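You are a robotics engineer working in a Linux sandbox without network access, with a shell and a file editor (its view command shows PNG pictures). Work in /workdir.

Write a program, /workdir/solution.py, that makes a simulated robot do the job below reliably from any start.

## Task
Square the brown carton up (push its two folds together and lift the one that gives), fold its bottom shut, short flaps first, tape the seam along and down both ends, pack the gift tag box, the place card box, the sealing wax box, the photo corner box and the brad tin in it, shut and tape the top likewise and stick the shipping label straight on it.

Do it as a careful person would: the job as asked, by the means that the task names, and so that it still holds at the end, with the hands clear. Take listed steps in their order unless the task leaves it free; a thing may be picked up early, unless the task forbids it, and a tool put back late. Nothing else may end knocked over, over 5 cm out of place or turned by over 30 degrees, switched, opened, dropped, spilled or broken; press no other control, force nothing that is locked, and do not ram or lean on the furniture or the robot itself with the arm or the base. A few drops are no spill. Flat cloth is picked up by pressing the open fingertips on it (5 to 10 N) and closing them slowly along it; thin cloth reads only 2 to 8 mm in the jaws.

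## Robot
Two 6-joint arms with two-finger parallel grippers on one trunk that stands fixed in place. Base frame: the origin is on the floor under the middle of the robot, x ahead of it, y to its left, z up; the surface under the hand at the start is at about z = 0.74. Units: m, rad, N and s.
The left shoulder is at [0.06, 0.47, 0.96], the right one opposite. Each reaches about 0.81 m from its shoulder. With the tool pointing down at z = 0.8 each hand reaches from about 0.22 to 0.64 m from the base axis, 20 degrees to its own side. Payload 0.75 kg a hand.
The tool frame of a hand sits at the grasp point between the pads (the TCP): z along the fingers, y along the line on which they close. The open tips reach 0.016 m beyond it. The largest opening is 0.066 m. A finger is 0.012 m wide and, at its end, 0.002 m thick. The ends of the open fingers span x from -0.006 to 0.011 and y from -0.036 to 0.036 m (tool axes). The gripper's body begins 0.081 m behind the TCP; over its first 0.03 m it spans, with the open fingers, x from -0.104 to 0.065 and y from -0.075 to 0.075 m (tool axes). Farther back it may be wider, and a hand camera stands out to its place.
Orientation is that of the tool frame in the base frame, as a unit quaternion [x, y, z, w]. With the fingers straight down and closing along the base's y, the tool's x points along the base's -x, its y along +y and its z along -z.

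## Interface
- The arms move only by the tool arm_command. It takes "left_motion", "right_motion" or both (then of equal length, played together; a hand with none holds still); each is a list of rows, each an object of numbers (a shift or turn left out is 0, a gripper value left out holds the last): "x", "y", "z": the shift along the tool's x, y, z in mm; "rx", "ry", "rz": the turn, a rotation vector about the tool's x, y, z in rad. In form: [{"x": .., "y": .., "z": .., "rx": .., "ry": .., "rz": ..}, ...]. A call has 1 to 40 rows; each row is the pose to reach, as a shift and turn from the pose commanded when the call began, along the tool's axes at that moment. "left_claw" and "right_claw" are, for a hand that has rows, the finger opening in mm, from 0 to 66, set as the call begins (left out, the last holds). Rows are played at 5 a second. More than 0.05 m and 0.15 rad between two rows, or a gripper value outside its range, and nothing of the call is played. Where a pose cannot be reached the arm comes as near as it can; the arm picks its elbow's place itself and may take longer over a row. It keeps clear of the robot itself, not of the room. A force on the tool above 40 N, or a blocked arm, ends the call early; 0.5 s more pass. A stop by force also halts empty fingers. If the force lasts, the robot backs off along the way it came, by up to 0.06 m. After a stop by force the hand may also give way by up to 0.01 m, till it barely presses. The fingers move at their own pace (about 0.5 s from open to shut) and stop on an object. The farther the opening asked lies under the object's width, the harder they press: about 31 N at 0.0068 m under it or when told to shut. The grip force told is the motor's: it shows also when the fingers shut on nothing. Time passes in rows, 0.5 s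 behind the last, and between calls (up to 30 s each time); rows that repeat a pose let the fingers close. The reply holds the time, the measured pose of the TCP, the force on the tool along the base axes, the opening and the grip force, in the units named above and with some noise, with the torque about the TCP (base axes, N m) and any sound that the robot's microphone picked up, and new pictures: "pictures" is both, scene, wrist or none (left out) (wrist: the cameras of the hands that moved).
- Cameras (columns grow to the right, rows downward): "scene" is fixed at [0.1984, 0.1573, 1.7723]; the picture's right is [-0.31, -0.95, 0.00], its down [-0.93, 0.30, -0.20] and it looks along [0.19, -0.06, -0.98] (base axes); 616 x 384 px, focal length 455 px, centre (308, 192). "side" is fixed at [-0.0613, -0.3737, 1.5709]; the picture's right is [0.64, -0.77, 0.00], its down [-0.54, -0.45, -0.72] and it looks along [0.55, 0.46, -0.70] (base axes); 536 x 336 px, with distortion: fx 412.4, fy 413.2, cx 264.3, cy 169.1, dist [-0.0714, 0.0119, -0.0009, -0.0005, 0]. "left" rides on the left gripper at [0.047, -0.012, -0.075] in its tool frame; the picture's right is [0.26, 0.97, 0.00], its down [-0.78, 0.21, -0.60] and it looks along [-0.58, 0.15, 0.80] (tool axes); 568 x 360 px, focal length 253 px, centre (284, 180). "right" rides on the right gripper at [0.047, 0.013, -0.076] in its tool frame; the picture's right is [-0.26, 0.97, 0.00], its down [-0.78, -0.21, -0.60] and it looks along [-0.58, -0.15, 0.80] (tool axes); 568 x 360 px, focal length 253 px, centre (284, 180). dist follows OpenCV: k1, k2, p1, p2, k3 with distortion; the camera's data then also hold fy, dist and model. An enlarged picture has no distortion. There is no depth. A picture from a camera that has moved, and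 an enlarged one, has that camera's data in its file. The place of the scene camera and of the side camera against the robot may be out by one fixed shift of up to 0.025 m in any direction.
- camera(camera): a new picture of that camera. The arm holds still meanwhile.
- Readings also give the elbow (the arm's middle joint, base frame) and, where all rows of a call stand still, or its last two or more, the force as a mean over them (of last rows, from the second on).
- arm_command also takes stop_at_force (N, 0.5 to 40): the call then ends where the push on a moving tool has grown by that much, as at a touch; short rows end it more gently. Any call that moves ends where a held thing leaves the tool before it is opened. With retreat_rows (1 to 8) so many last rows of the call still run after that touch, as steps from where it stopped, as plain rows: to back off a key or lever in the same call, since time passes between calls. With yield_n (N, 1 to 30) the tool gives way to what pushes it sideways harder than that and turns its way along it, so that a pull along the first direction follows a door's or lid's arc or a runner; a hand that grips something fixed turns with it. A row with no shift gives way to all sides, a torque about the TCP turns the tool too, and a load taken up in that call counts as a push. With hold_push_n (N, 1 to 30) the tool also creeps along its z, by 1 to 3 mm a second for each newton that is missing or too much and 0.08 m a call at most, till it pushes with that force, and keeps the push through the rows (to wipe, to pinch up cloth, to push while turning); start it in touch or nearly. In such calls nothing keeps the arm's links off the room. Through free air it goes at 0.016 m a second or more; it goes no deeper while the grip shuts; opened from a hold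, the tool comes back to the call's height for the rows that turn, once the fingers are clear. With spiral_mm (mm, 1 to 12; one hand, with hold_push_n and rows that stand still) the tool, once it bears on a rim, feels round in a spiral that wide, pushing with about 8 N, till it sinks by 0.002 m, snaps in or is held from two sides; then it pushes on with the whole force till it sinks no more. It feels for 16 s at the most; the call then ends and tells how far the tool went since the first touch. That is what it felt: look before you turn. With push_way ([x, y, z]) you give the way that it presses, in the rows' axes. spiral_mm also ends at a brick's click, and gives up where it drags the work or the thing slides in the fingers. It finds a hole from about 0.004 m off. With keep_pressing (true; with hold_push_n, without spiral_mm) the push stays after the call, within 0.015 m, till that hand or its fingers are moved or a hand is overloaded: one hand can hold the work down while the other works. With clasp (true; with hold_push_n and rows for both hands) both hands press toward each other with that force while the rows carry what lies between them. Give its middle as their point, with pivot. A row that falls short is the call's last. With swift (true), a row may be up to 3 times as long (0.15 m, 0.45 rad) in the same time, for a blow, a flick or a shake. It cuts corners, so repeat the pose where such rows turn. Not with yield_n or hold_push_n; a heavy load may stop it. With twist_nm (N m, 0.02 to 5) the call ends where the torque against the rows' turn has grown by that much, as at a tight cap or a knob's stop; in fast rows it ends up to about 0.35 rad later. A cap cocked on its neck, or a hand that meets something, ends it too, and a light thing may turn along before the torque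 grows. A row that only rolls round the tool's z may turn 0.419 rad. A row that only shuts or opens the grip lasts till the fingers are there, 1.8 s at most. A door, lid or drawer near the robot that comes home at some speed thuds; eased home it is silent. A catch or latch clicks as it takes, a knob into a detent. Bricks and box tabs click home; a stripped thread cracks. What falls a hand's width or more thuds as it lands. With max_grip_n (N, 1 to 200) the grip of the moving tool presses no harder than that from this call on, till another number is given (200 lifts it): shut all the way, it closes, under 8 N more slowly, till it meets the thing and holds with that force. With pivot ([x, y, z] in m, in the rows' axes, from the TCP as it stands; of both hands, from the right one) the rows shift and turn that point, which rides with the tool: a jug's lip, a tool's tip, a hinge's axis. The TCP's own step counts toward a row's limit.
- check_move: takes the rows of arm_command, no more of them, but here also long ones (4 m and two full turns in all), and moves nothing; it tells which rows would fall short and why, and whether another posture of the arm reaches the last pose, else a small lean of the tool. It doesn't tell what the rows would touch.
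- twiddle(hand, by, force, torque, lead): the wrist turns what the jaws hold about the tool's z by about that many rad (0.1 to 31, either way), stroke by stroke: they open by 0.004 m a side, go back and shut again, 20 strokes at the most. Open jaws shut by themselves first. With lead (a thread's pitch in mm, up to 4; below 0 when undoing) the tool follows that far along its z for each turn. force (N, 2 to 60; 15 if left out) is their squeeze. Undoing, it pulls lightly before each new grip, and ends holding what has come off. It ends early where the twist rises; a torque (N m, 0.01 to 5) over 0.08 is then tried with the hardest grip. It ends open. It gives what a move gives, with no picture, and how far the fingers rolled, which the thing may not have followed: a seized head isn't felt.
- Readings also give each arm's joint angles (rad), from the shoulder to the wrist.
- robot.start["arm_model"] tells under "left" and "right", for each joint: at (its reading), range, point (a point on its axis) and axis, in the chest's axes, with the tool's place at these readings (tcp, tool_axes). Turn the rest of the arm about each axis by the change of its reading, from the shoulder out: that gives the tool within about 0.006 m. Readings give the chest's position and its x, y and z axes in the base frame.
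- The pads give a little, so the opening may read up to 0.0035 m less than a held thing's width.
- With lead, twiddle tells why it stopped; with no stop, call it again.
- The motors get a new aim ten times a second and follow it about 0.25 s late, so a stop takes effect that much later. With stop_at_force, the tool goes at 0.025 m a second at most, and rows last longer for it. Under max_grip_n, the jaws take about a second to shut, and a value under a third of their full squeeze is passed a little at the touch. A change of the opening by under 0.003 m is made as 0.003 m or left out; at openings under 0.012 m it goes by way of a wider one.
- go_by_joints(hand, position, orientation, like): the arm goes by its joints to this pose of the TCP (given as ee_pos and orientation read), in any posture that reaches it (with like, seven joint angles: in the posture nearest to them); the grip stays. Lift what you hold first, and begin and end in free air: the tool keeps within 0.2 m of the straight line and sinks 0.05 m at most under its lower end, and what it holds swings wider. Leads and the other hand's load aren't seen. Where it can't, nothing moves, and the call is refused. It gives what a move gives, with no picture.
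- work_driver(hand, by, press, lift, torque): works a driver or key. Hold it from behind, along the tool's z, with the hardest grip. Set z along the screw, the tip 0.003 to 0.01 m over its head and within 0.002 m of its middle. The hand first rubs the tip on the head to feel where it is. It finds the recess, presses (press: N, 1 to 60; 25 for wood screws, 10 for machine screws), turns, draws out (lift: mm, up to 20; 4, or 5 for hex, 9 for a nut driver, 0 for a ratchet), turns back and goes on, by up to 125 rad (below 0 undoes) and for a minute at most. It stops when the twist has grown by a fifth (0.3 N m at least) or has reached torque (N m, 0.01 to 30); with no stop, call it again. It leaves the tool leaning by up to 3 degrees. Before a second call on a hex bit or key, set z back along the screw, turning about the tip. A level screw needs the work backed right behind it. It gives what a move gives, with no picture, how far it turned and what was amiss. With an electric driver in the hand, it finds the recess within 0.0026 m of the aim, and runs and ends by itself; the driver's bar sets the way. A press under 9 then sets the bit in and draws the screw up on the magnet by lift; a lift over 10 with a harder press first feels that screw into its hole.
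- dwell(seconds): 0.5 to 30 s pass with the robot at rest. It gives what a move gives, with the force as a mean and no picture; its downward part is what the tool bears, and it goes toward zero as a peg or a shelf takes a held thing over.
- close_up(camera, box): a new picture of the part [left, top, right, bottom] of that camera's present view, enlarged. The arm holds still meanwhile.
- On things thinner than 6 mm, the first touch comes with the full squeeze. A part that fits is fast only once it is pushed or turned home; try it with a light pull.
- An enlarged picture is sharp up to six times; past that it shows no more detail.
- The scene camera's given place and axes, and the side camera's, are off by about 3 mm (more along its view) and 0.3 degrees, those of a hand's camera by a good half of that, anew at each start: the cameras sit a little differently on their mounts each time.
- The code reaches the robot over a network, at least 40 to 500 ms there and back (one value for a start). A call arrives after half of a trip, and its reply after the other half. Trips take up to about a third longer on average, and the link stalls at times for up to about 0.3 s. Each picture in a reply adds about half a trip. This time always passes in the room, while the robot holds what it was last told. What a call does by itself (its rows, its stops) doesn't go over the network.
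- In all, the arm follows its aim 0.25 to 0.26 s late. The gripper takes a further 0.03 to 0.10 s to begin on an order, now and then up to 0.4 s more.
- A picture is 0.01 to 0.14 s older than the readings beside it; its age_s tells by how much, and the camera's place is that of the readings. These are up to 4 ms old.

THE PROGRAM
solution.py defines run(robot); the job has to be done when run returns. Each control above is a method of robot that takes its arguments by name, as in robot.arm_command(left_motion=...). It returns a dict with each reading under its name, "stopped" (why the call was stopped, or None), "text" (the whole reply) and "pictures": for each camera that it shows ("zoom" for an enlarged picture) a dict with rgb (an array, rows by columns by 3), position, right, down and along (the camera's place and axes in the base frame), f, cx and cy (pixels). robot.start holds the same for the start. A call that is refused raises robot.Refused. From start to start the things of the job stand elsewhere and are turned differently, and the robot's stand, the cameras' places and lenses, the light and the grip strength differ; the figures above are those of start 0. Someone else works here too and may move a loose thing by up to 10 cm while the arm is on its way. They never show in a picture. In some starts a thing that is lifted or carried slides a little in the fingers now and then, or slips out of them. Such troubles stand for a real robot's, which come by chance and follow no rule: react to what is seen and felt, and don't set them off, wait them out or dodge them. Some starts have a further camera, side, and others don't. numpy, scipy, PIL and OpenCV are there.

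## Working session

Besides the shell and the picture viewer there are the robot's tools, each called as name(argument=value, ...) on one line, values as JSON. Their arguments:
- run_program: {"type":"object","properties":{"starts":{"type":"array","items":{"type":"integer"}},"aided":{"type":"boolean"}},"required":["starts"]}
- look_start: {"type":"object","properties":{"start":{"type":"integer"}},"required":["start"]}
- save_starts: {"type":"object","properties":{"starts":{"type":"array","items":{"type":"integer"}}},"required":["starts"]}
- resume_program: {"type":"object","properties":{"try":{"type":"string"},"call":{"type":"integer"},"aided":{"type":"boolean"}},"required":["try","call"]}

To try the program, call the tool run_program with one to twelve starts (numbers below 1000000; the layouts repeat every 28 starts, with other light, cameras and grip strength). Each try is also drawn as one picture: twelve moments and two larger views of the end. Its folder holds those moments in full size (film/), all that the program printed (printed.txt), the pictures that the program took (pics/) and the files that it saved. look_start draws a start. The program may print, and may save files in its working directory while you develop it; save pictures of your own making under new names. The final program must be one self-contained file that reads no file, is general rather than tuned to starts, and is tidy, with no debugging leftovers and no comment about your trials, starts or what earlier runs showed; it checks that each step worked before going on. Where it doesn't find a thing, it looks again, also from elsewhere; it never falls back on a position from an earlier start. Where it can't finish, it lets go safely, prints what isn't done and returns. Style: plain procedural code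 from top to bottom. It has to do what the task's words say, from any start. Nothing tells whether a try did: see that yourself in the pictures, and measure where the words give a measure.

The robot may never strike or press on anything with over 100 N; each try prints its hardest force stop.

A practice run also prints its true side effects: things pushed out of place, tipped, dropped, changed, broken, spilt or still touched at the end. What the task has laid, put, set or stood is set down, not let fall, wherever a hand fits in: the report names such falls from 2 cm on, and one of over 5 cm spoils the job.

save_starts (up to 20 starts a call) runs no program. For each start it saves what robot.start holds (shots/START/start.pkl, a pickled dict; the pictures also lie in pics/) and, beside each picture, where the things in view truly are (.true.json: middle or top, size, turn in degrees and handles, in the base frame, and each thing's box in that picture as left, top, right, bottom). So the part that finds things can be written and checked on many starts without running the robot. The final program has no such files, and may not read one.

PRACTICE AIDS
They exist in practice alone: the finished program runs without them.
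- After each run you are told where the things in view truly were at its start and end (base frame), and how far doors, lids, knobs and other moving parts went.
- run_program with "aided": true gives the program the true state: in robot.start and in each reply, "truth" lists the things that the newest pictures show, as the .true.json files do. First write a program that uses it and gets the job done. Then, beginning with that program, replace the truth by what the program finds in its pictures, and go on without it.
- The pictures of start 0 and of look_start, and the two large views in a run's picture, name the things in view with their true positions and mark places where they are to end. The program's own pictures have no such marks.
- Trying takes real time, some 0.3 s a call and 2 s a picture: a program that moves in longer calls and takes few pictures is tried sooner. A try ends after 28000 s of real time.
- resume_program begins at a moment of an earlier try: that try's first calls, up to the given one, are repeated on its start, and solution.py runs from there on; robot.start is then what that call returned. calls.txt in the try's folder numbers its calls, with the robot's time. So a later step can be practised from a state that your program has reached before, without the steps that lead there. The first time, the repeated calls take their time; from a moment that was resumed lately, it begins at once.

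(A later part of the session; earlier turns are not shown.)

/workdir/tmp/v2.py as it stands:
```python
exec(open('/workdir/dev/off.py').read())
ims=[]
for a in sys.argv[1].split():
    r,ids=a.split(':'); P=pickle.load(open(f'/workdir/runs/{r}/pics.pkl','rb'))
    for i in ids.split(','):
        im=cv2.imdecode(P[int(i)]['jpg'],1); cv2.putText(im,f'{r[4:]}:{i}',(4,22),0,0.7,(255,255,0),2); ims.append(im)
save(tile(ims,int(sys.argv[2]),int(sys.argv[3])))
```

View /workdir/runs/151_start92/film.png

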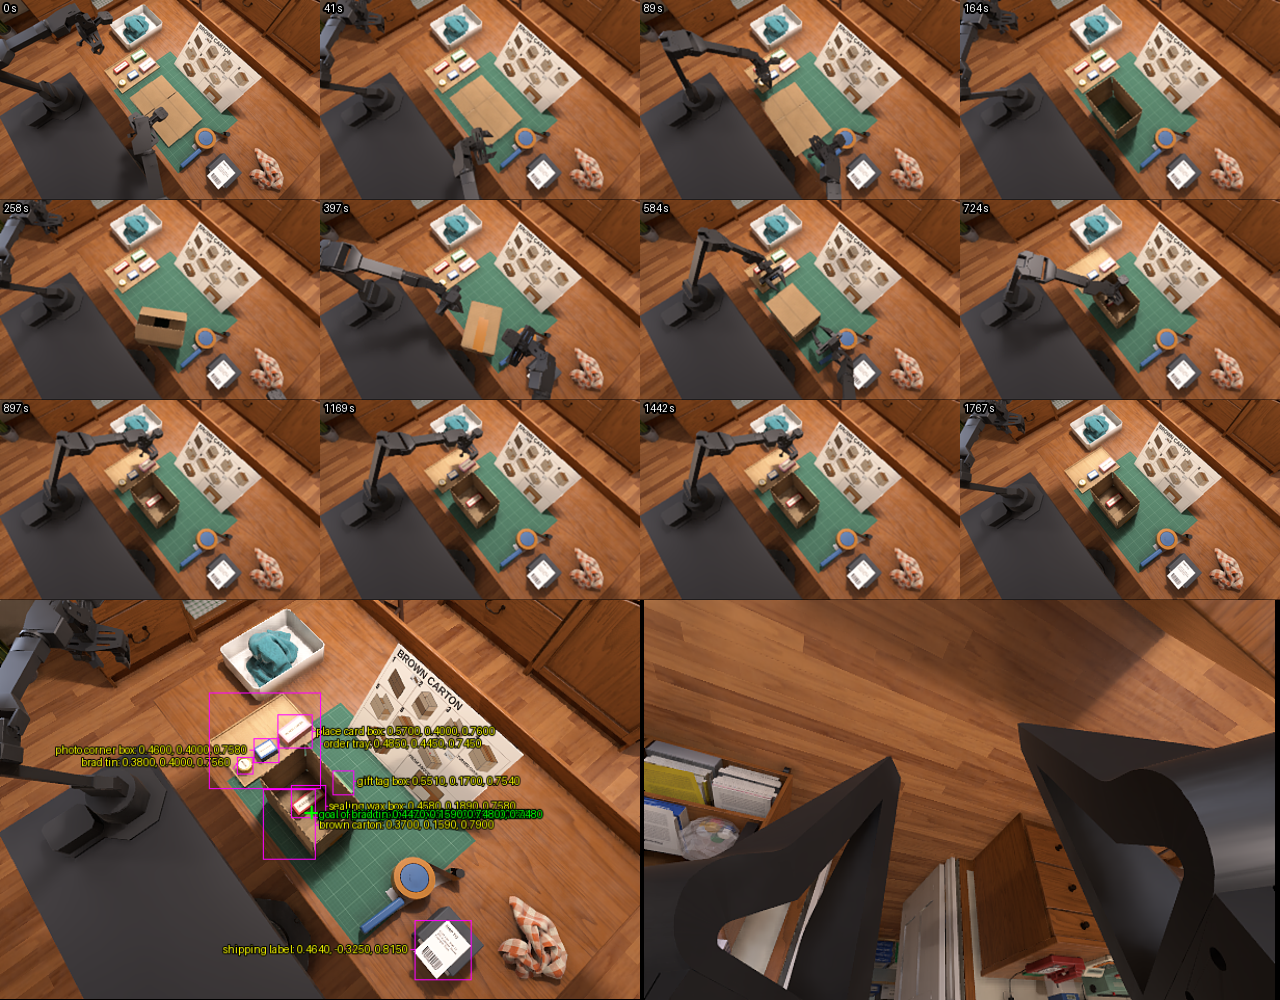

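```bash
cd /workdir && awk '$1>=628 && $1<=668' runs/151_start92/moves.txt | cut -c1-200; ls runs/151_start92/pics | sed -n '88,105p' | tr '\n' ' '; python3 tmp/v2.py "151_start92:94,95,96,98,99,104" 3 420
```

```text
 633.2 389 l [601 489 833] err [ 0.4 -0.7 -0.5] push [0. 0. 0.] F [-14.  -1.   1.] w66.0
 635.3 391 l [601 489 753] err [-1.5 -2.2  0.5] push [0. 0. 0.] F [ 3. -0.  3.] w66.0
 636.3 392 l [601 489 753] err [ 1.6  1.3 -0.5] push [0. 0. 0.] F [-14.  -2.   4.] w66.0
 637.1 393 l [601 489 753] err [ 0.1  0.8 -0.3] push [0. 0. 0.] F [14.  2. -6.] w66.0
 638.5 394 l [601 489 753] err [ 0.4 -1.4  0.2] push [0. 0. 0.] F [10.  0. -0.] w50.0
 641.2 395 l [601 489 953] err [ 0.2  0.6 -0.7] push [0. 0. 0.] F [-2. -0. -7.] w50.0
 647.1 398 l [459  90 766] err [ 7.6 -1.3  9.4] push [0. 0. 0.] F [ 6. -2. 10.] w50.0
 648.4 399 l [459  90 766] err [ 0.3 -2.3 -0.4] push [0. 0. 0.] F [ 2. -1.  5.] w59.8
 651.4 400 l [459 113 953] err [-0.7  1.1 -1.6] push [0. 0. 0.] F [-3.  3. -8.] w59.8
 657.9 405 l [468 492 833] err [ 0.2 -1.3 -1.4] push [0. 0. 0.] F [0. 1. 3.] w56.1
 660.1 407 l [468 492 753] err [ 0.1 -1.8 -0.4] push [0. 0. 0.] F [4. 1. 4.] w56.1
 660.9 408 l [468 492 753] err [0.5 2.  0.5] push [0. 0. 0.] F [12.  0. -5.] w56.1
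 661.8 409 l [468 492 753] err [-0.9  0.4  0.6] push [0. 0. 0.] F [ 8.  1. -7.] w56.1
 663.2 410 l [468 492 753] err [-1.9 -0.5  0.8] push [0. 0. 0.] F [ 8.  0. -0.] w39.1
 667.8 413 l [468 492 953] err [ 0.5  0.4 -0.2] push [0. 0. 0.] F [-2.  1. -7.] w0.0
 667.8 413 l [468 492 953] err [ 0.5  0.4 -0.2] push [0. 0. 0.] F [-2.  1. -7.] w0.0
1030_left.png 1032_zoom.json 1032_zoom.png 1035_left.json 1035_left.png 1036_zoom.json 1036_zoom.png 1040_zoom.json 1040_zoom.png 1041_zoom.json 1041_zoom.png 1044_left.json 1044_left.png 1046_zoom.json 1046_zoom.png 1049_left.json 1049_left.png 104_zoom.json 
```

View /workdir/tmp/a.png

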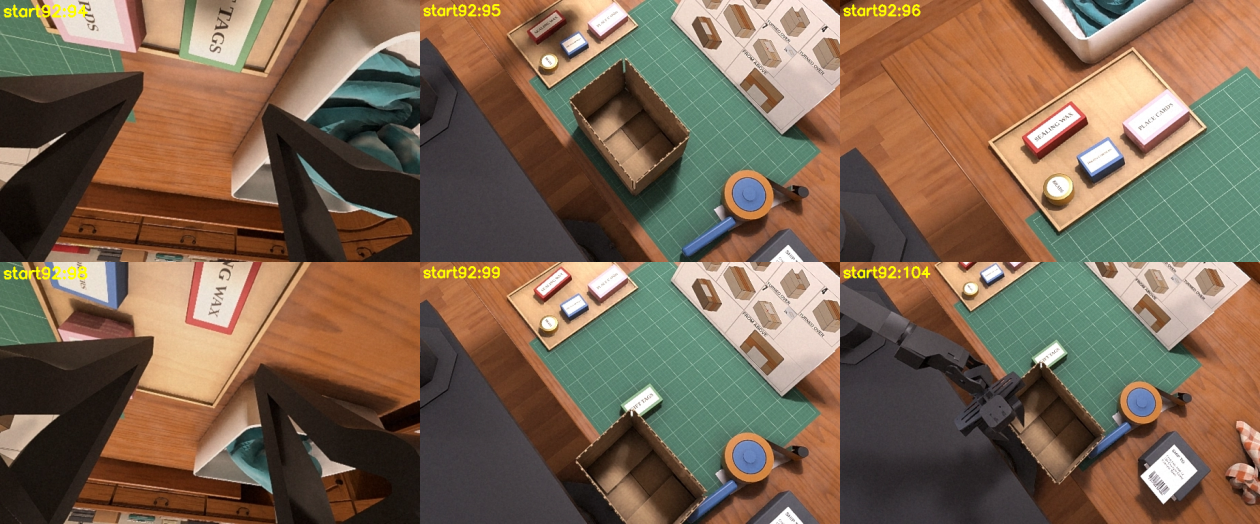

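```bash
cd /workdir && sed -n '395,402p' runs/151_start92/calls.txt | cut -c1-260; cat src/p1_core.py | sed -n '1,400p' | grep -n "^def \|^[A-Z_, ]* = " ; cat dev/off.py | head -60
```

```text
395 641.2 s arm_command
396 641.3 s close_up
397 643.5 s go_by_joints
398 647.1 s arm_command
399 648.4 s arm_command
400 651.4 s arm_command
401 654.1 s go_by_joints
402 654.3 s close_up
15:X, Y, Z = np.eye(3)
16:DEG = np.pi / 180
17:TABLE = 0.74
20:def unit(v):
24:def rot(axis, angle):
27:    K = np.array([[0, -z, y], [z, 0, -x], [-y, x, 0]])
31:def turn_by(v):
35:def turn_of(R):
39:def frame(z, x):
46:def pose(p, R=np.eye(3)):
47:    T = np.eye(4)
52:def inverse(T):
56:def apply(T, points):
60:def shifted(T, d):
64:def between(A, B, t):
68:def gap(A, B):
73:def heading(degrees):
77:def bearing(v):
81:def wrap(value, period):
85:def placed(spot, z=0.0):
90:def tool(azimuth, tilt, roll=0):
95:def tip(p, R):
100:def touch(p, R):
105:def corners(x, y, z):
109:def shell(x, y, z, step=0.02):
117:SIDE = {'left': 1, 'right': -1}
118:SHOULDER = {hand: np.array([0.06, 0.47 * side, 0.96]) for hand, side in SIDE.items()}
119:UPPER, FORE, HAND, UPRIGHT = 0.3058, 0.3, 0.1998, 1.3748
120:LIMITS = np.array([[-3.054, 3.054], [-1.815, 1.221], [0.035, 3.106], [-3.054, 3.054], [-1.832, 2.199], [-3.054, 3.054]])
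121:FLANGE = rot(Y, np.pi / 2)
122:MOUNT = {hand: np.eye(4) for hand in SIDE}      # how each arm truly stands against its drawing
125:def links(hand, q):
128:    A = rot(Z, m * q[0])
130:    B = A @ rot(Y, q[1] + q[2] - np.pi / 2)
132:    C = B @ rot(X, m * q[3]) @ rot(Y, q[4])
133:    R = C @ rot(X, m * q[5]) @ FLANGE
139:def nominal(hand, q):
143:def forward(hand, q):
147:def wrist_of(T):
151:def postures(hand, T):
161:    M = (rot(Z, yaw) @ rot(Y, lift + bend - np.pi / 2)).T @ T[:3, :3] @ FLANGE.T
167:def nearest(hand, T, near):
177:def slack(q):
182:def hand_points(hand, opening):
import sys, pickle, glob, time
from PIL import Image
for _f in sorted(glob.glob('/workdir/src/p*.py')): exec(compile(open(_f).read(), _f, 'exec'))
np.set_printoptions(precision=4, suppress=True, linewidth=200)
for h in SIDE: ARM[h] = dict(offset=np.zeros(6), q=HOME.copy(), way=np.zeros(6), bias=np.zeros(6), lag=LAG.copy(), seen=[], load=NO_FORCE, push=NO_FORCE, held=np.zeros((0, 3)), opening=0.066)
DBG = False
def conv(name, shot, q=None):
    p = dict(camera=name, rgb=shot['rgb'], f=shot['f'], centre=np.array([shot['cx'], shot['cy']]) - 0.5, told=pose(shot['position'], frame(shot['along'], np.asarray(shot['right']))), joints=q)
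    CAMERA.setdefault(name, dict(error=np.eye(4), balance=None)); p['pose'] = camera_pose(p); return p
def save(im, f='/workdir/tmp/a.png'): Image.fromarray(np.ascontiguousarray(im)).save(f)
def tile(ims, cols, w=380):
    ims = [cv2.resize(i, (w, int(w * 0.625)), interpolation=cv2.INTER_AREA) for i in ims]; ims += [ims[0] * 0] * (-len(ims) % cols)
    return np.vstack([np.hstack(ims[k:k + cols]) for k in range(0, len(ims), cols)])
def calib(run, views=None, verbose=True):
    CAMERA.clear()
    for h in SIDE: ARM[h]['offset'] = np.zeros(6); MOUNT[h] = np.eye(4)
    d = pickle.load(open(run + '/data.pkl', 'rb')); t = time.time()
    P = {k: conv('scene', d[k]) for k in ('scene', 'mat', 'gun', 'tray')}; CAMERA['scene']['whole'] = P['scene']
    V = [conv(h, s, q) for i, (h, q, s) in enumerate(d['views']) if views is None or i % 6 in views]
    balance_on_mat([P['mat']])
    for h in SIDE: balance_on_mat([v for v in V if v['camera'] == h])
    mat = find_mat(P['scene'])
    for v in V + [P['mat']]: v['marks'] = grid_marks(v)
    R = {h: calibrate_arm(h, [v for v in V if v['camera'] == h], mat) for h in SIDE}
    grid = join_arms({h: R[h][0] for h in SIDE}); s = calibrate_scene(P['mat'], V, mat, grid)
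    for p in P.values(): p['pose'] = camera_pose(p)
    if verbose:
        print(run[5:], 'L', np.round(ARM['left']['offset'] / DEG, 1), 'R', np.round(ARM['right']['offset'] / DEG, 1), 'grid', np.round(grid % 0.05 * 1000, 1), 'apart', np.round(wrap(R['left'][0] - R['right'][0], .05) * 1000), 'scene', np.round((P['mat']['pose'] - P['mat']['told'])[:3, 3] * 1000), round(s, 2), 'good', [int(R[h][1]) for h in SIDE], 't%.0f' % (time.time() - t))
    return d, P, V, grid
def rect(p, z, x0, x1, y0, y1, res=0.0005, grid=0.02):
    xs = np.arange(x1, x0, -res); ys = np.arange(y1, y0, -res)
    u = project(p, corners(xs, ys, (z,))).reshape(len(xs), len(ys), 2).astype(np.float32)
    im = cv2.remap(p['rgb'], u[..., 0], u[..., 1], cv2.INTER_CUBIC)
    for x in np.arange(np.ceil(x0 / grid) * grid, x1, grid) if grid else []:
        r = int(round((x1 - x) / res)); im[r:r + 1, ::5] = (255, 255, 0); cv2.putText(im, f'{x:.2f}', (0, r), 0, 0.35, (255, 255, 0))
    for y in np.arange(np.ceil(y0 / grid) * grid, y1, grid) if grid else []:
        c = int(round((y1 - y) / res)); im[::5, c:c + 1] = (255, 255, 0); cv2.putText(im, f'{y:.2f}', (c, 10), 0, 0.3, (255, 255, 0))
    return im
def restore(run, stage=None):
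    f = (sorted(glob.glob(f'/workdir/runs/{run}/marks/*{stage or ""}.pkl')) or [open(f'/workdir/runs/{run}/log.txt').readline().split()[2]])[-1]
    for k, v in pickle.load(open(f, 'rb'))[0].items(): globals()[k].update(v)
    P = pickle.load(open(f'/workdir/runs/{run}/pics.pkl', 'rb'))
    for p in P: p['rgb'] = cv2.imdecode(p['jpg'], 1)
    return P
def outline(p, parts, im=None, c=(255, 0, 255)):
    im = p['rgb'].copy() if im is None else im; L = paint(p, parts); im[cv2.dilate(L, np.ones((2, 2), np.uint8)) != cv2.erode(L, np.ones((2, 2), np.uint8))] = c; return im
```

```bash
cd /workdir && cat dev/dbg.py; sed -n '/^def fit_carton/,$p' src/p4_seeing.py
```

```text
# ================================================================== development overlay
import pickle, os, glob, time, traceback, json
from PIL import Image
np.set_printoptions(precision=3, suppress=True, linewidth=220, legacy='1.25')
DEV = dict(calls=0, truth={}, pics=[], shows=[], t0=time.time(), stage='')
_call, _take, _fit_carton, _find, _play, _hop = call, take, fit_carton, find, play, hop
def clock(): return STATE['readings'].get('clock', 0)
def log(*a):
    with open('log.txt', 'a') as f: print('%4.0f' % clock(), *a, file=f)
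    if str(a[0]) in ('FAILED', 'DONE'): print(*a)
def call(control, **k):
    DEV['calls'] += 1
    try: r = _call(control, **k)
    except STATE['robot'].Refused as e:
        DEV['calls'] -= 1; log('REFUSED', control, k.get('hand'), str(e)[:150], np.round(joints(k.get('hand', 'right')), 2), np.round(k.get('like', []), 2)); raise
    for t in r.get('truth') or []: DEV['truth'][t['name']] = dict(t, when=DEV['calls'])
    if r.get('stopped'): log('STOP', control, r['stopped'][:75], *[f"{h[0]} {np.round(apply(actual(h), FINGERTIP) * 1000).astype(int)} F{np.round(r[h + '_wrist_force']).astype(int)}" for h in SIDE])
    elif 'short by' in r.get('text', ''): log('SHORT', [s for s in r['text'].split('\n') if 'short by' in s][0][:110])
    for s in r.get('text', '').split('\n'):
        if s.startswith('heard'): log(s[:70])
    return r
def take(name, box=None):
    p = _take(name, box); p['n'] = len(DEV['pics']); DEV['last'] = p
    DEV['pics'].append(dict({k: v for k, v in p.items() if k != 'rgb'}, jpg=cv2.imencode('.webp', p['rgb'], [cv2.IMWRITE_WEBP_QUALITY, 98])[1], stage=DEV['stage'], clock=clock(), tools={h: actual(h) for h in SIDE}, spots=dict(SPOT)))
    return p
def show(p, parts, text):
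    im = p['rgb'].copy()
    if parts:
        L = paint(p, parts); im[cv2.dilate(L, np.ones((2, 2), np.uint8)) != cv2.erode(L, np.ones((2, 2), np.uint8))] = (255, 0, 255)
    cv2.putText(im, f"{p.get('n')} t{clock():.0f} {text}", (4, 22), 0, 0.7, (255, 255, 0), 2)
    DEV['shows'].append(1); Image.fromarray(im).save('show_%03d.jpg' % len(DEV['shows']), quality=88)
def fresh(name):
    t = DEV['truth'].get(name); return t if t and t['when'] >= DEV['calls'] - 1 else None
def flaps():
    return {n.split()[2][0] + n.split()[3][0]: round(t['now']) for n, t in DEV['truth'].items() if n.endswith(('flap', 'left wall')) and fresh(n) and abs(t.get('now', 0)) > 3}
def fit_carton(pictures, stance, guess, reach, swing):
    x, m, tot = _fit_carton(pictures, stance, guess, reach, swing); t = fresh('brown carton')
    log('carton', pictures[0]['n'], stance, np.round(x[:2] * 1000).astype(int), np.round(x[2], 1), np.round(x[3:]).astype(int), 'm%.2f' % m, 'd', np.round((x - guess)[:2] * 1000).astype(int), flaps() or '')
    show(pictures[0], carton_parts(stance, x), stance); return x, m, tot
def find(name, picture, guess, reach=0.0, swing=0):
    s, m = _find(name, picture, guess, reach, swing)
    if reach < 0.1 or m < 0.45 or DEV['stage'] != 'look_round' or name in ITEMS:
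        if DEV['stage'] != 'look_round' or m < 0.45 or name in ('tape gun', 'label', 'tray'):
            log(name, picture['camera'], picture['n'], np.round(s[:2] * 1000).astype(int), np.round(s[2], 1), 'm%.2f' % m)
            show(picture, [(k, apply(placed(s), q)) for k, q in shape_of(name)[0]], name)
    return s, m
def play(paths, hold=0, **o):
    _play(paths, hold, **o)
    with open('moves.txt', 'a') as f:
        for h in paths: print('%6.1f' % clock(), DEV['calls'], h[0], np.round(apply(aim(h), FINGERTIP) * 1000).astype(int), 'err', np.round((apply(actual(h), FINGERTIP) - apply(aim(h), FINGERTIP)) * 1000, 1), 'push', np.round(ARM[h]['push'][1], 0), 'F', np.round(STATE['readings'][h + '_wrist_force']), 'w%.1f' % (width(h) * 1000), file=f)
def true_gun():
    t = DEV['truth'].get('blue tape gun')
    if not t or t['when'] < DEV['calls'] - 3: return None
    T = inverse(actual('right')); c, h = [apply(T, p) for p in (t['centre'], t['handles'][0])]
    f = lambda x: np.r_[apply(gripped(x), [0.1405, 0.0505, 0]) - c, apply(gripped(x), [0.235, 0.033, 0]) - h]
    from scipy.optimize import least_squares
    return least_squares(f, np.zeros(4)).x
_see_grip, _contrast = see_grip, contrast
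def grip_log(tag):
    x = true_gun(); T = actual('right'); c = SPOT['carton']; F = inverse(pose(on_top(c, 0, 0, 0), rot(Z, c[2] * DEG)))
    log(tag, 'F%.0f' % STATE['readings']['right_grip_force'], 'seat', np.round(GUN['seat'], 1), 'w%.1f' % (width('right') * 1000), 'roller', np.round(apply(F, (T @ gripped(GUN['seat']))[:3, 3]) * 1000).astype(int), *([] if x is None else ['true', np.round(x, 1), np.round(apply(F, (T @ gripped(x))[:3, 3]) * 1000).astype(int)]))
    return x
def see_grip():
    r = _see_grip(); x = grip_log('grip %d' % (len(DEV['pics']) - 2)); p = DEV['last']; show(p, gun_parts(p, actual('right') @ gripped(GUN['seat'])), 'gun')
    if x is not None: DEV['pics'][-2].update(truth=x, width=width('right'))
    return r
_fit_gun = fit_gun
def fit_gun(pictures, rest, guess, reach):
    r = _fit_gun(pictures, rest, guess, reach); log('fit_gun', [p['n'] for p in pictures], rest, int(r[0]), np.round(r[1] * [1000, 1000, 1]).astype(int)); return r
_nudge = nudge
def nudge(hand, start, move, name): log('NUDGE', name, np.round(start * 1000).astype(int), np.round(move * 1000).astype(int)); _nudge(hand, start, move, name)
_plan_gun_move, _plan_raising = plan_gun_move, plan_raising
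def plan_gun_move(t): r = _plan_gun_move(t); log('SLIDE', GUN['rest'], 'tip' * t, np.round(r[1], 2), np.round(SPOT['tape gun'] * [1000, 1000, 1]).astype(int), np.round(r[2] * [1000, 1000, 1]).astype(int)); return r
def plan_raising(spot, grip):
    r = _plan_raising(spot, grip)
    if apart(spot, GUN['place']) > 0.06 or r[1] < 0: log('SLIDE raising %.2f' % r[1], np.round(spot * [1000, 1000, 1]).astype(int))
    return r
def watch():
    if DEV['truth']: show(look_at(apply(actual('right') @ gripped(GUN['seat']), GUN_BODY), 0.02), None, 'watch')
    grip_log('watch')
def contrast(p, places):
    c = _contrast(p, places); v = (np.linalg.norm(c, axis=1) > 0.045) & (c[:, 2] > -0.33) if p['camera'] == 'scene' else c[:, 1] < -0.13; log('taped', p['camera'], p['n'], v.mean(1))
    show(p, [(1, np.array([on_top(SPOT['carton'], a, c, u) for a, u in (places[0], places[-1]) for c in (-0.024, 0.024)]))], 'tape %s' % v.mean(1)); return c
def peek(points, text='', margin=0.03): show(look_at(np.atleast_2d(points), margin), None, text)
_settle = settle
def settle(*h):
    _settle(*h)
    if DEV['stage'] == 'stick_label' and len(ARM['right']['held']):
        p = look_at(around(label_place(SPOT['carton']), 0.09, 0.93), 0); DEV['pics'][-1].update(hover=STATE['pinch'], label=fresh('shipping label')); show(p, None, 'hover'); log('hover', p['n'], STATE['pinch'])
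_fit = fit
def fit(name, pictures, guess, reach, swing):
    r = _fit(name, pictures, guess, reach, swing)
    if swing == 180:
        DEV.setdefault('fits', []).append('%s %d/%.2f' % (REST[name][-4:], r[2], r[1]))
        if REST[name] == 'on its end': log('fits', name[:5], [p['n'] for p in pictures], *DEV.pop('fits'))
    return r
_search_thing = search_thing
def search_thing(name):
    _search_thing(name); t = DEV['truth'].get(name); log('FOUND', name, REST[name], np.round(SPOT[name] * [1000, 1000, 1]).astype(int), *([np.round(np.array(t['centre']) * 1000).astype(int), t['yaw']] if t else []))
    show(DEV['last'], [(1, apply(placed(SPOT[name]), shape_of(name)[0][0][1]))], 'FOUND ' + REST[name])
KEEP = ['REST', 'STATE', 'ARM', 'BLOCKS', 'CAMERA', 'MOUNT', 'SPOT', 'PLACE'] + [n for n in ('GUN', 'PACKED') if n in globals()]
def mark(name):
    robot = STATE.pop('robot'); os.makedirs('marks', exist_ok=True)
    for c in CAMERA.values():
        if 'whole' in c: c['whole'].pop('shares', None)
    STATE['readings'].pop('pictures', None)
    pickle.dump(({k: globals()[k] for k in KEEP}, DEV['calls']), open(f'marks/{clock():07.1f}_{name}.pkl', 'wb')); STATE['robot'] = robot
    log('MARK', name, 'call', DEV['calls'], 'real %.0f' % (time.time() - DEV['t0']))
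def attempt(step):
    try: step()
    except Exception as why:
        log('FAILED', DEV['stage'], step.__name__, type(why).__name__, str(why)[:80], [f'{f.name}:{f.lineno}' for f in traceback.extract_tb(why.__traceback__)][1:]); return str(why)
def run(robot):
    begin(robot); first = 0; names = [s.__name__ for s, _ in STEPS]; names = [n + (str(names[:i].count(n) + 1) if n in names[:i] else '') for i, n in enumerate(names)]
    if robot.start.get('clock', 1) > 0:
        fs = [f for f in glob.glob('/workdir/runs/1*/marks/*.pkl') if abs(float(os.path.basename(f)[:7]) - robot.start['clock']) < 6 and f.split('/')[3] >= '113']
        f = min(fs, key=lambda f: sum(np.abs(np.subtract(pickle.load(open(f, 'rb'))[0]['STATE']['readings'][k], robot.start[k])).sum() * w for k, w in (('left_joint angles', 100), ('right_joint angles', 100), ('clock', 0.2))) + 0.05 * pickle.load(open(f, 'rb'))[1])
        saved, DEV['calls'] = pickle.load(open(f, 'rb')); RESUME = (0, os.path.basename(f)[8:-4])
        for k, v in saved.items(): globals()[k].update(v)
        STATE['robot'] = robot; GUN.setdefault('tries', 0); STATE.setdefault('doubts', []); STATE['readings'].update(robot.start); first = names.index(RESUME[1]) if RESUME[1] in names else int(saved['STATE'].get('next', 4)); log('resumed', f, robot.start.get('clock'))
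    try:
        if 'experiment' in globals(): return experiment()
        for (step, _), name in zip(STEPS[first:], names[first:]):
            DEV['stage'] = name
            if name == UNTIL or UNTIL.isdigit() and names.index(name) >= first + int(UNTIL): break
            if name != 'calibrate': mark(name)
            for _ in range(6):
                if not attempt(step): break
                for _ in range(3):
                    if not attempt(let_go): break
            else: return
            if step.__name__ == 'calibrate': log('offsets', *[np.round(ARM[h]['offset'] / DEG, 1) for h in SIDE], 'mat', STATE['mat'])
        else: DEV['stage'] = 'end'; STATE['next'] = len(STEPS)
        mark(DEV['stage'])
        log('DONE', STATE['doubts'])
    finally:
        pickle.dump(DEV['pics'], open('pics.pkl', 'wb'))
def fit_carton(pictures, stance, guess, reach, swing):
    """The carton's spot, wall angle and flap angles in these pictures, and how well it matches there: as a mean and in sum."""
    clues = [[card_clue(picture)] for picture in pictures]
    area = sum(np.count_nonzero(paint(picture, carton_parts(stance, guess))) for picture in pictures)
    spread = np.array([10] + [20] * 4)

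    def score(x):
        if abs(x[2] - guess[2]) > swing + 15:
            return -np.inf
        parts = carton_parts(stance, x)
        seen = sum(agreement(picture, parts, fields)[0] for picture, fields in zip(pictures, clues))
        return seen / area - 0.002 * np.sum(((x - guess)[3:] / spread) ** 2)

    x = guess
    if reach:
        x = scan(pictures[0], lambda y: carton_parts(stance, y), clues[0], guess, reach, np.arange(-swing, swing + 1, 6))
    x = climb(score, x, [0.008, 0.008, 4] + [0] * 5, 2)
    x = climb(score, x, [0.004, 0.004, 2] + [8 * (stance != 'flat')] * 5, 4)
    total, match = agreement(pictures[0], carton_parts(stance, x), clues[0])
    return x, match, total


def at(spot, along, across, z):
    """A point given along the carton (to the left), across it (away from the robot) and by its height."""
    return np.r_[spot[:2], z] + along * heading(spot[2]) + across * heading(spot[2] - 90)


def expect_carton(stance, spot, flaps=None, wall=90):
    """Note how the carton rests. Its flaps count from the right-hand wall's end on: long, short, long, short."""
    SPOT['carton'] = np.r_[spot[:3], wall, SPOT['carton'][4:] if flaps is None else flaps]
    STATE['stance'] = stance
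    BLOCKS['carton'] = [bounding(spot, np.vstack([points for _, points in carton_parts(stance, SPOT['carton'])]))]


def see_carton(reach=0.12, swing=18, walls=()):
    """Find the carton near where it is expected. Gives its spot, its walls' angle and its flaps' angles."""
    stance, guess = STATE['stance'], SPOT['carton']
    for wider in (0, 0.1):
        picture = look_at(around(guess, 0.14 + reach / 2 + wider, BLOCKS['carton'][0][3]), 0)
        seen, match, _ = max((fit_carton([picture], stance, np.r_[guess[:3], wall, guess[4:]], reach + wider, swing + 300 * wider)
                              for wall in walls or guess[3:4]), key=lambda fit: fit[2])
        if np.linalg.norm((seen - guess)[:2]) > 0.04:
            picture = look_at(around(seen, 0.18, BLOCKS['carton'][0][3]), 0)
            seen, match, _ = fit_carton([picture], stance, np.r_[seen[:4], guess[4:]], 0, 0)
        if match > 0.2:
            expect_carton(stance, seen, wall=seen[3])
            return seen
        park(*[hand for hand in SIDE if not len(ARM[hand]['held'])])
    raise Failed('the carton is not to be seen')


def look_round():
    """Find all the things of the job. The tray, whose colour is much like the table's, is found by the things that fill it."""
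    x, y = STATE['mat']
    look_for('tape gun', (x, y - 0.28, 0), 0.2)
    look_for('label', (x - 0.05, y - 0.45, 0), 0.2, 56)
    picture = look_at(around((x - 0.03, y + 0.35), 0.2), 0)
    for name in ITEMS:
        remember(name, find(name, picture, (x - 0.03, y + 0.35, 0), 0.22, 40)[0])
    outlines = np.vstack([apply(placed(SPOT[name]), shape_of(name)[0][0][1]) for name in ITEMS])
    remember('tray', bounding((0, 0, np.median([SPOT[name][2] for name in ITEMS])), outlines)[0])
    find_leaflet()
    BLOCKS.pop('unknown', None)
    expect_carton('flat', (x - 0.04, y, 90), np.zeros(4))
    see_carton(0.2, 42)
```

```bash
cd /workdir && sed -n '1,/^def fit_carton/p' src/p4_seeing.py; sed -n '/^def still_there/,/^$/p' src/p5_carton.py; grep -h " left [0-9]* \[" runs/151*/log.txt runs/149*/log.txt | awk '{n=$2" "$3; m=$NF; sub("m","",m); a[n]=a[n]" "m} END{for(k in a) print k, substr(a[k],1,150)}'
```

```text
# ------------------------------------------------------------------ seeing

SPOT = {}       # for each thing, where it was last seen: x, y and turn in degrees
PALETTE = dict(grey=(0.04, -0.08), card=(0.26, -0.4), wood=(0.53, -0.63), orange=(0.45, -1.0), mat=(-0.35, -0.27),
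               green=(-0.17, -0.36), pink=(0.21, -0.03), red=(0.85, -0.2), blue=(-0.22, 0.24))
# For each thing to pack: length, width, height and the colours of its box.
ITEMS = {'place card box': (0.095, 0.055, 0.03, 'pink red'), 'gift tag box': (0.09, 0.052, 0.028, 'green mat'),
         'sealing wax box': (0.1, 0.04, 0.024, 'red'), 'photo corner box': (0.06, 0.045, 0.026, 'blue'),
         'brad tin': (0.046, 0.046, 0.022, 'card wood orange')}
# The ways that such a thing may come to rest, and how each one rests now. One that stands has its label toward its -y.
ITEM_RESTS = {'label up': np.eye(3), 'label down': rot(X, np.pi), 'on its side': rot(X, np.pi / 2),
              'on its end': rot(X, np.pi / 2) @ rot(Z, np.pi / 2)}
REST = dict.fromkeys(ITEMS, 'label up')
TRAY_FLOOR, LABEL_HEIGHT = 0.745, 0.815
LABEL_MATCH = 0.48      # more than for other things, as the empty feeder matches in part
LENGTH, BREADTH, HEIGHT, FLAP = 0.227, 0.153, 0.096, (0.076, 0.072)
# For each way the carton rests: the turn of its axes (length, breadth, toward the open end), its middle's height,
# and how far the flaps of the other end are shut.
STANCES = {'lying': (rot(X, -np.pi / 2), 0.8175, 0), 'inverted': (np.eye(3), 0.864, 0),
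           'on its side': (rot(X, -np.pi / 2), 0.8175, 90), 'upright': (np.eye(3), 0.791, 90)}


def share(picture, names):
    """For each pixel, how far it has one of the named colours, from 0 to 1."""
    if 'shares' not in picture:
        red, blue, light = colours(picture)
        far = np.array([(red - r) ** 2 + (blue - b) ** 2 for r, b in PALETTE.values()])
        weight = np.exp((far.min(0) - far) / 0.015)
        lit = np.clip((light - 3.2) / 0.4, 0, 1)
        shares = picture['shares'] = dict(zip(PALETTE, weight / weight.sum(0) * lit))
        bright = np.clip((light - 4.75) / 0.3, 0, 1)
        shares['white'] = shares['grey'] * bright
        shares['dark'] = 1 - lit + (shares['grey'] + shares['pink']) * (1 - bright)
        shares['pink'] = shares['pink'] * bright
        shares['gold'] = np.clip(2 - 10 * np.hypot(red - 0.23, blue + 0.72), 0, 1) * lit
    return sum(picture['shares'][name] for name in names.split())


def clue(picture, names):
    """For each pixel: 1 where it has one of these colours, -1 where it hasn't, 0 where the robot may hide it."""
    return 2 * share(picture, names) - 1 + (0 if 'dark' in names else share(picture, 'dark'))


def paint(picture, parts):
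    """An image of which part shows where. A part is (number, points of a convex body); later ones cover earlier ones."""
    image = np.zeros(picture['rgb'].shape[:2], np.uint8)
    for number, points in parts:
        cv2.fillConvexPoly(image, cv2.convexHull(np.round(16 * project(picture, points)).astype(np.int32)), number, shift=4)
    return image


def agreement(picture, parts, clues):
    """How well the parts agree with the clues, one for each number: in sum, and as a mean from -1 to 1."""
    image = paint(picture, parts)
    u, v, w, h = cv2.boundingRect(image)
    image = image[v:v + h, u:u + w]
    total = sum(float(field[v:v + h, u:u + w][image == k + 1].sum()) for k, field in enumerate(clues))
    return total, total / max(np.count_nonzero(image), 1)


def climb(score, x, steps, rounds=5):
    """Search from x for the highest score, in ever finer steps."""
    x = np.array(x, float)
    best = score(x)
    for moves in (np.diag(steps)[np.flatnonzero(steps)] / 2 ** k for k in range(rounds)):
        for _ in range(15):
            start = x
            for move in list(moves) + [None]:
                for trial in [2 * x - start] if move is None else [x + move, x - move]:
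                    value = score(trial)
                    if value > best:
                        best, x = value, trial
                        break
            if x is start:
                break
    return x


def on_plane(picture, pixels, z):
    """The points at this height that show at these pixels."""
    C = picture['pose']
    d = ((np.asarray(pixels) - picture['centre']) / picture['f']) @ C[:3, :2].T + C[:3, 2]
    return C[:3, 3] + d * (z - C[2, 3]) / np.minimum(d[..., 2:], -0.01)


def scan(picture, model, clues, guess, reach, turns):
    """The place within reach of the guess, and the turn, at which a model agrees best with the clues."""
    found = []
    small = [cv2.resize(field.astype(np.float32), None, fx=0.5, fy=0.5, interpolation=cv2.INTER_AREA) for field in clues]
    z = np.mean(model(guess)[-1][1][:, 2])
    middle = on_plane(picture, np.array(picture['rgb'].shape[1::-1]) / 2, z)
    for turn in turns:
        image = paint(picture, model(np.r_[middle[:2], guess[2] + turn, guess[3:]]))[::2, ::2]
        u, v, w, h = cv2.boundingRect(image)
        anchor = np.clip((project(picture, middle) / 2 - [u, v]).astype(int), 0, [w - 1, h - 1])
        score = sum(cv2.filter2D(field, -1, (image[v:v + h, u:u + w] == k + 1).astype(np.float32), anchor=tuple(anchor.tolist()),
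                                 borderType=cv2.BORDER_CONSTANT) for k, field in enumerate(small))
        spots = on_plane(picture, 2 * np.stack(np.indices(score.shape)[::-1], -1), z)[..., :2]
        score[np.linalg.norm(spots - guess[:2], axis=2) > reach] = -1e9
        found.append((score.max(), np.r_[spots.reshape(-1, 2)[score.argmax()], guess[2] + turn, guess[3:]]))
    return max(found, key=lambda option: option[0])[1]


def disc(x, y, radius, heights):
    return np.array([[x + radius * np.cos(a), y + radius * np.sin(a), z] for a in np.arange(16) * np.pi / 8 for z in heights])


def shape_of(name):
    """A thing's parts in its own frame, and the colours that they show in."""
    if name == 'tape gun':
        return [(1, corners((-0.19, -0.062), (-0.037, -0.017), (0.757, 0.781))), (2, disc(0, 0, 0.053, (0.748, 0.797))),
                (1, disc(0, 0, 0.037, (0.798,)))], ['blue', 'orange wood card']
    if name == 'label':
        return [(1, corners((-0.025, 0.08), (-0.052, 0.052), (LABEL_HEIGHT,))),
                (2, corners((-0.057, 0.057), (-0.038, 0.038), (LABEL_HEIGHT,)))], ['dark', 'white']
    if name == 'stuck label':
        top = STANCES['upright'][1] + HEIGHT / 2 + 0.002
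        return [(1, corners((-0.07, 0.07), (-0.051, 0.051), (top,))),
                (2, corners((-0.057, 0.057), (-0.038, 0.038), (top,)))], ['card wood orange', 'white']
    length, breadth, height, paints = ITEMS[name]
    a, b, rest = length / 2, breadth / 2, REST[name]
    if length != breadth:
        body, label = corners((-a, a), (-b, b), (0, height)), corners((0.0065 - a, a - 0.0065), (0.0065 - b, b - 0.0065), (height,))
    elif rest == 'label up':
        return [(1, disc(0, 0, a + 0.003, (TRAY_FLOOR + height,))), (2, disc(0, 0, a - 0.0055, (TRAY_FLOOR + height,)))], [paints, 'white']
    else:
        body, label, paints = disc(0, 0, a, (0, height)), disc(0, 0, a - 0.0055, (height,)), 'gold'
    body, label = ((points - height / 2 * Z) @ ITEM_RESTS[rest].T for points in (body, label))
    lift = (TRAY_FLOOR - body[:, 2].min()) * Z
    return [(1, body + lift), (2, label + lift)], [paints, 'white'] if rest == 'label up' else [paints]


def unhidden(picture):
    """The pixels that the carton does not cover."""
    return paint(picture, carton_parts(STATE['stance'], SPOT['carton']) if picture['camera'] == 'scene' and 'carton' in SPOT else []) == 0


def mat_pixels(picture, margin):
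    """The pixels that show the mat and so much round it, or what stands before it."""
    return paint(picture, [(1, corners(*[m + np.array([-1, 1]) * (s / 2 + margin) for m, s in zip(STATE['mat'], MAT_SIZE)], (TABLE,)))]) > 0


def ground_of(picture, z=TABLE):
    """For each pixel, the point at this height that it shows."""
    return on_plane(picture, np.stack(np.indices(picture['rgb'].shape[:2])[::-1], -1), z)


def was_free_of(picture, names):
    """The pixels that show the tray, or a place that had none of these colours at the start."""
    first = CAMERA['scene']['whole']
    coloured = sample(first, ndimage.maximum_filter(ndimage.median_filter(share(first, names), 3), 7), ground_of(picture, 0.77)) > 0.5
    tray = paint(picture, [(1, apply(placed(SPOT['tray']), corners((-0.142, 0.142), (-0.097, 0.097), (0.751,))))])
    return (tray > 0) | ~coloured & ~(mat_pixels(picture, 0.012) & ('mat' in names))


def fit(name, pictures, guess, reach, swing):
    """Where a thing is in these pictures, within reach and swing of the guess, and how well it matches: as a mean and in sum."""
    parts, paints = shape_of(name)
    clues = [[clue(picture, names) * (unhidden(picture) if name in ITEMS else 1) for names in paints] for picture in pictures]
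    if REST.get(name, 'label up') != 'label up':
        clues = [[field * was_free_of(picture, paints[0])] for picture, (field,) in zip(pictures, clues)]

    def model(picture, spot):
        bodies = [(number, apply(placed(spot), points)) for number, points in parts]
        hidden = name in ITEMS and (bodies[1][1].mean(0) - bodies[0][1].mean(0)) @ (picture['pose'][:3, 3] - bodies[1][1].mean(0)) < -1e-6
        return bodies[:1] if hidden else bodies

    def match(spot):
        return np.mean([agreement(picture, model(picture, spot), fields) for picture, fields in zip(pictures, clues)], 0)

    if reach:
        guess = scan(pictures[0], lambda x: model(pictures[0], x), clues[0], np.array(guess, float), reach, np.arange(-swing, swing + 1, 8))
    spot = climb(lambda x: match(x)[0], guess, [0.004, 0.004, 4])
    return spot, *match(spot)[::-1]


def find(name, picture, guess, reach=0.0, swing=0):
    return fit(name, [picture], guess, reach, swing)[:2]


def around(spot, reach, top=0.8):
    return corners(spot[0] + np.array([-reach, reach]), spot[1] + np.array([-reach, reach]), (TABLE, top))


def part_of(spot, x, y, a, b, top, turn=0):
    """A box to keep clear of, given in the frame of a thing."""
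    return (*apply(placed(spot), [x, y, 0])[:2], spot[2] + turn), a, b, top


def bounding(spot, points):
    """The box round these points that is lined up with a spot."""
    points = apply(inverse(placed(spot)), points)
    low, high = points.min(0), points.max(0)
    return part_of(spot, *(low + high)[:2] / 2, *(high - low)[:2] / 2, high[2])


def remember(name, spot):
    SPOT[name] = np.array(spot, float)
    if name == 'tape gun':
        BLOCKS[name] = [part_of(spot, 0, 0, 0.052, 0.022, 0.802, turn) for turn in (0, 45, 90, 135)] + [
            part_of(spot, 0.075, -0.043, 0.045, 0.03, 0.798), part_of(spot, -0.126, -0.027, 0.066, 0.012, 0.784)]
    elif name == 'label':
        BLOCKS['feeder'] = [part_of(spot, 0.026, 0, 0.062, 0.062, LABEL_HEIGHT)]
    elif name == 'tray':
        BLOCKS[name] = [part_of(spot, 0, 0, 0.145, 0.1, 0.752)]
    else:
        BLOCKS[name] = [bounding(spot, apply(placed(spot), shape_of(name)[0][0][1]))]


def look_down(spot):
    """A picture of the table round a spot, from the camera of the hand on that side."""
    hand = 'left' if spot[1] > 0 else 'right'
    turn = bearing(np.r_[spot[:2], 0] - SHOULDER[hand])
    if len(ARM[hand]['held']):
        return CAMERA['scene']['whole']
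    approach(hand, choose(hand, [[tip(np.r_[spot[:2], 0.97] - back * heading(turn), tool(turn, tilt))]
                                 for back, tilt in ((0.02, -10), (0.06, 0), (0.12, 15), (0.22, 35))], 0.066), 0.066)
    return take(hand)


def glance(name, guess, reach, swing):
    """Where the scene camera shows a thing, seen first widely and then close up, and how well it matches there."""
    body = np.vstack([points for _, points in shape_of(name)[0]])
    spot = find(name, look_at(around(guess, reach + np.abs(body[:, :2]).max() / 2), 0), guess, reach, swing)[0]
    return find(name, look_at(apply(placed(spot), body), 0.04), spot, 0.03, 8)


def look_for(name, guess=None, reach=0.13, swing=40):
    """Find a thing with the scene camera, if need be with the hands away, and then with a hand's camera."""
    guess, enough = SPOT[name] if guess is None else guess, LABEL_MATCH if name == 'label' else 0.3
    for wider in (0, 0.1):
        spot, match = glance(name, guess, reach + wider, swing)
        if match > enough:
            return remember(name, spot)
        park(*[hand for hand in SIDE if not len(ARM[hand]['held'])])
    for step in (0, 0), (0, 0.08), (0, -0.08), (0.08, 0), (-0.08, 0):
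        spot = find(name, look_down(np.add(guess[:2], step)), guess, reach + 0.05, swing)[0]
        spot, match = find(name, look_down(spot), spot, 0.03, 16)
        if match > enough:
            return remember(name, spot)
    raise Failed(f'the {name} is not to be seen')


def apart(a, b):
    """How far two spots are from each other, a degree counting as 2 mm."""
    return np.linalg.norm(np.subtract(a[:2], b[:2])) + 0.002 * abs(a[2] - b[2])


def still_in_view(name, hand):
    """From over a thing, see whether it has stayed where it was: with the hand's camera or, in doubt, the scene camera."""
    before = SPOT[name]
    for look in (lambda: take(hand), lambda: look_at(around(before, 0.1), 0)):
        spot, match = find(name, look(), before)
        along, across, _ = np.abs(apply(inverse(placed(before)), np.r_[spot[:2], 0]))
        if match > 0.15 and along < 0.012 and across < 0.005 and abs(spot[2] - before[2]) < 8:
            return True
    return False


def find_leaflet():
    """Keep clear of the leaflet that stands on the far side of the mat: all that is white there."""
    mat = STATE['mat']
    picture = CAMERA['scene']['whole']
    spots = corners(mat[0] + np.arange(0.05, 0.3, 0.005), mat[1] + np.arange(-0.24, 0.24, 0.005), (TABLE,))
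    white = spots[sample(picture, ndimage.minimum_filter(share(picture, 'white'), 3), spots) > 0.5]
    if len(white) < 50:
        return
    near, turn = max((np.percentile((white[:, :2] - mat) @ heading(t)[:2], 0.5), t) for t in range(-30, 31, 3))
    BLOCKS['leaflet'] = [part_of((*mat, turn), near + 0.1 + 0.3 * rise, 0, 0.1, 0.22, TABLE + rise + 0.09) for rise in (0, 0.09, 0.18)]


def carton_parts(stance, x):
    """The carton's panels. x holds its spot, the angle between its walls and how far each flap of the open end is shut."""
    if stance == 'flat':
        return [(1, apply(placed(x), corners((-0.185, 0.185), (-0.123, 0.123), (TABLE, TABLE + 0.009))))]
    axes, middle, shut = STANCES[stance]
    side = BREADTH * heading(min(x[3], 91) if stance == 'lying' else x[3])
    ring = np.array([-LENGTH * X - side, LENGTH * X - side, LENGTH * X + side, -LENGTH * X + side]) / 2
    T = placed(x, middle - (stance == 'lying') * (BREADTH - side[1]) / 2) @ pose([0, 0, 0], axes)
    panels = []
    for k in range(4):
        edge = ring[[k, (k + 1) % 4]]
        inward = np.cross(Z, unit(edge[1] - edge[0]))
        hinge = edge + 0.004 * unit(edge[1] - edge[0]) * [[1], [-1]]
        panels.append(np.vstack([edge + HEIGHT / 2 * Z, edge - HEIGHT / 2 * Z]))
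        for end, angle in ((1, x[4 + k] * DEG), (-1, shut * DEG)):
            out = FLAP[k % 2] * (end * Z * np.cos(angle) + inward * np.sin(angle))
            panels.append(np.vstack([hinge, hinge + out]) + end * HEIGHT / 2 * Z)
    return [(1, apply(T, panel)) for panel in panels]


def card_clue(picture):
    """Where a picture shows the carton. Before the mat, all that is brown is taken for it."""
    mat = mat_pixels(picture, -0.01)
    others = paint(picture, [(1, apply(placed(spot), corners((-a - 0.004, a + 0.004), (-b - 0.004, b + 0.004), (TABLE, top))))
                             for name in ('tray', 'tape gun') for spot, a, b, top in BLOCKS.get(name, [])])
    first = CAMERA['scene']['whole']
    behind = sample(first, share(first, 'card'), ground_of(picture))
    brown = np.where(mat, share(picture, 'card wood orange'), share(picture, 'card') * (1 - behind) - 0.4 * share(picture, 'wood'))
    return brown * (others == 0) - share(picture, 'mat green blue') - 0.5 * share(picture, 'white')


def fit_carton(pictures, stance, guess, reach, swing):
def still_there(within=0.012):
    """See whether the carton has stayed where it was, and the hands near it did not have to leave for that look."""
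    before, hands = SPOT['carton'], [aim(hand) for hand in SIDE]
    return apart(see_carton(), before) < within and np.allclose(hands, [aim(hand) for hand in SIDE])

place card  0.60 0.69 0.46 0.76 0.50 0.57 0.39 0.71 0.09 0.07 0.07 0.06 0.06 0.09 0.08 0.09 0.08 0.10 0.07 0.09 0.11 0.06 0.11 0.06 0.10 0.11 0.11 0.07 0.09 0.07
gift tag  0.74 0.76 0.83 0.73 0.67 0.75 0.71 0.77 0.52 0.74 0.80 0.75 0.80 0.74 0.78
sealing wax  0.69 0.70 0.66 0.73 0.71 0.74 0.74 0.68 0.77 0.63 0.64 0.72 0.70 0.69 0.67 0.66
brad tin  0.66 0.70 0.66 0.74 0.78 0.88 0.66 0.63 0.58 0.35 0.83 0.59 0.73 0.65 0.50 0.48
photo corner  0.76 0.70 0.78 0.71 0.62 0.57 0.61 0.73 0.75 0.75 0.76 0.56 0.59 0.59 0.74
```

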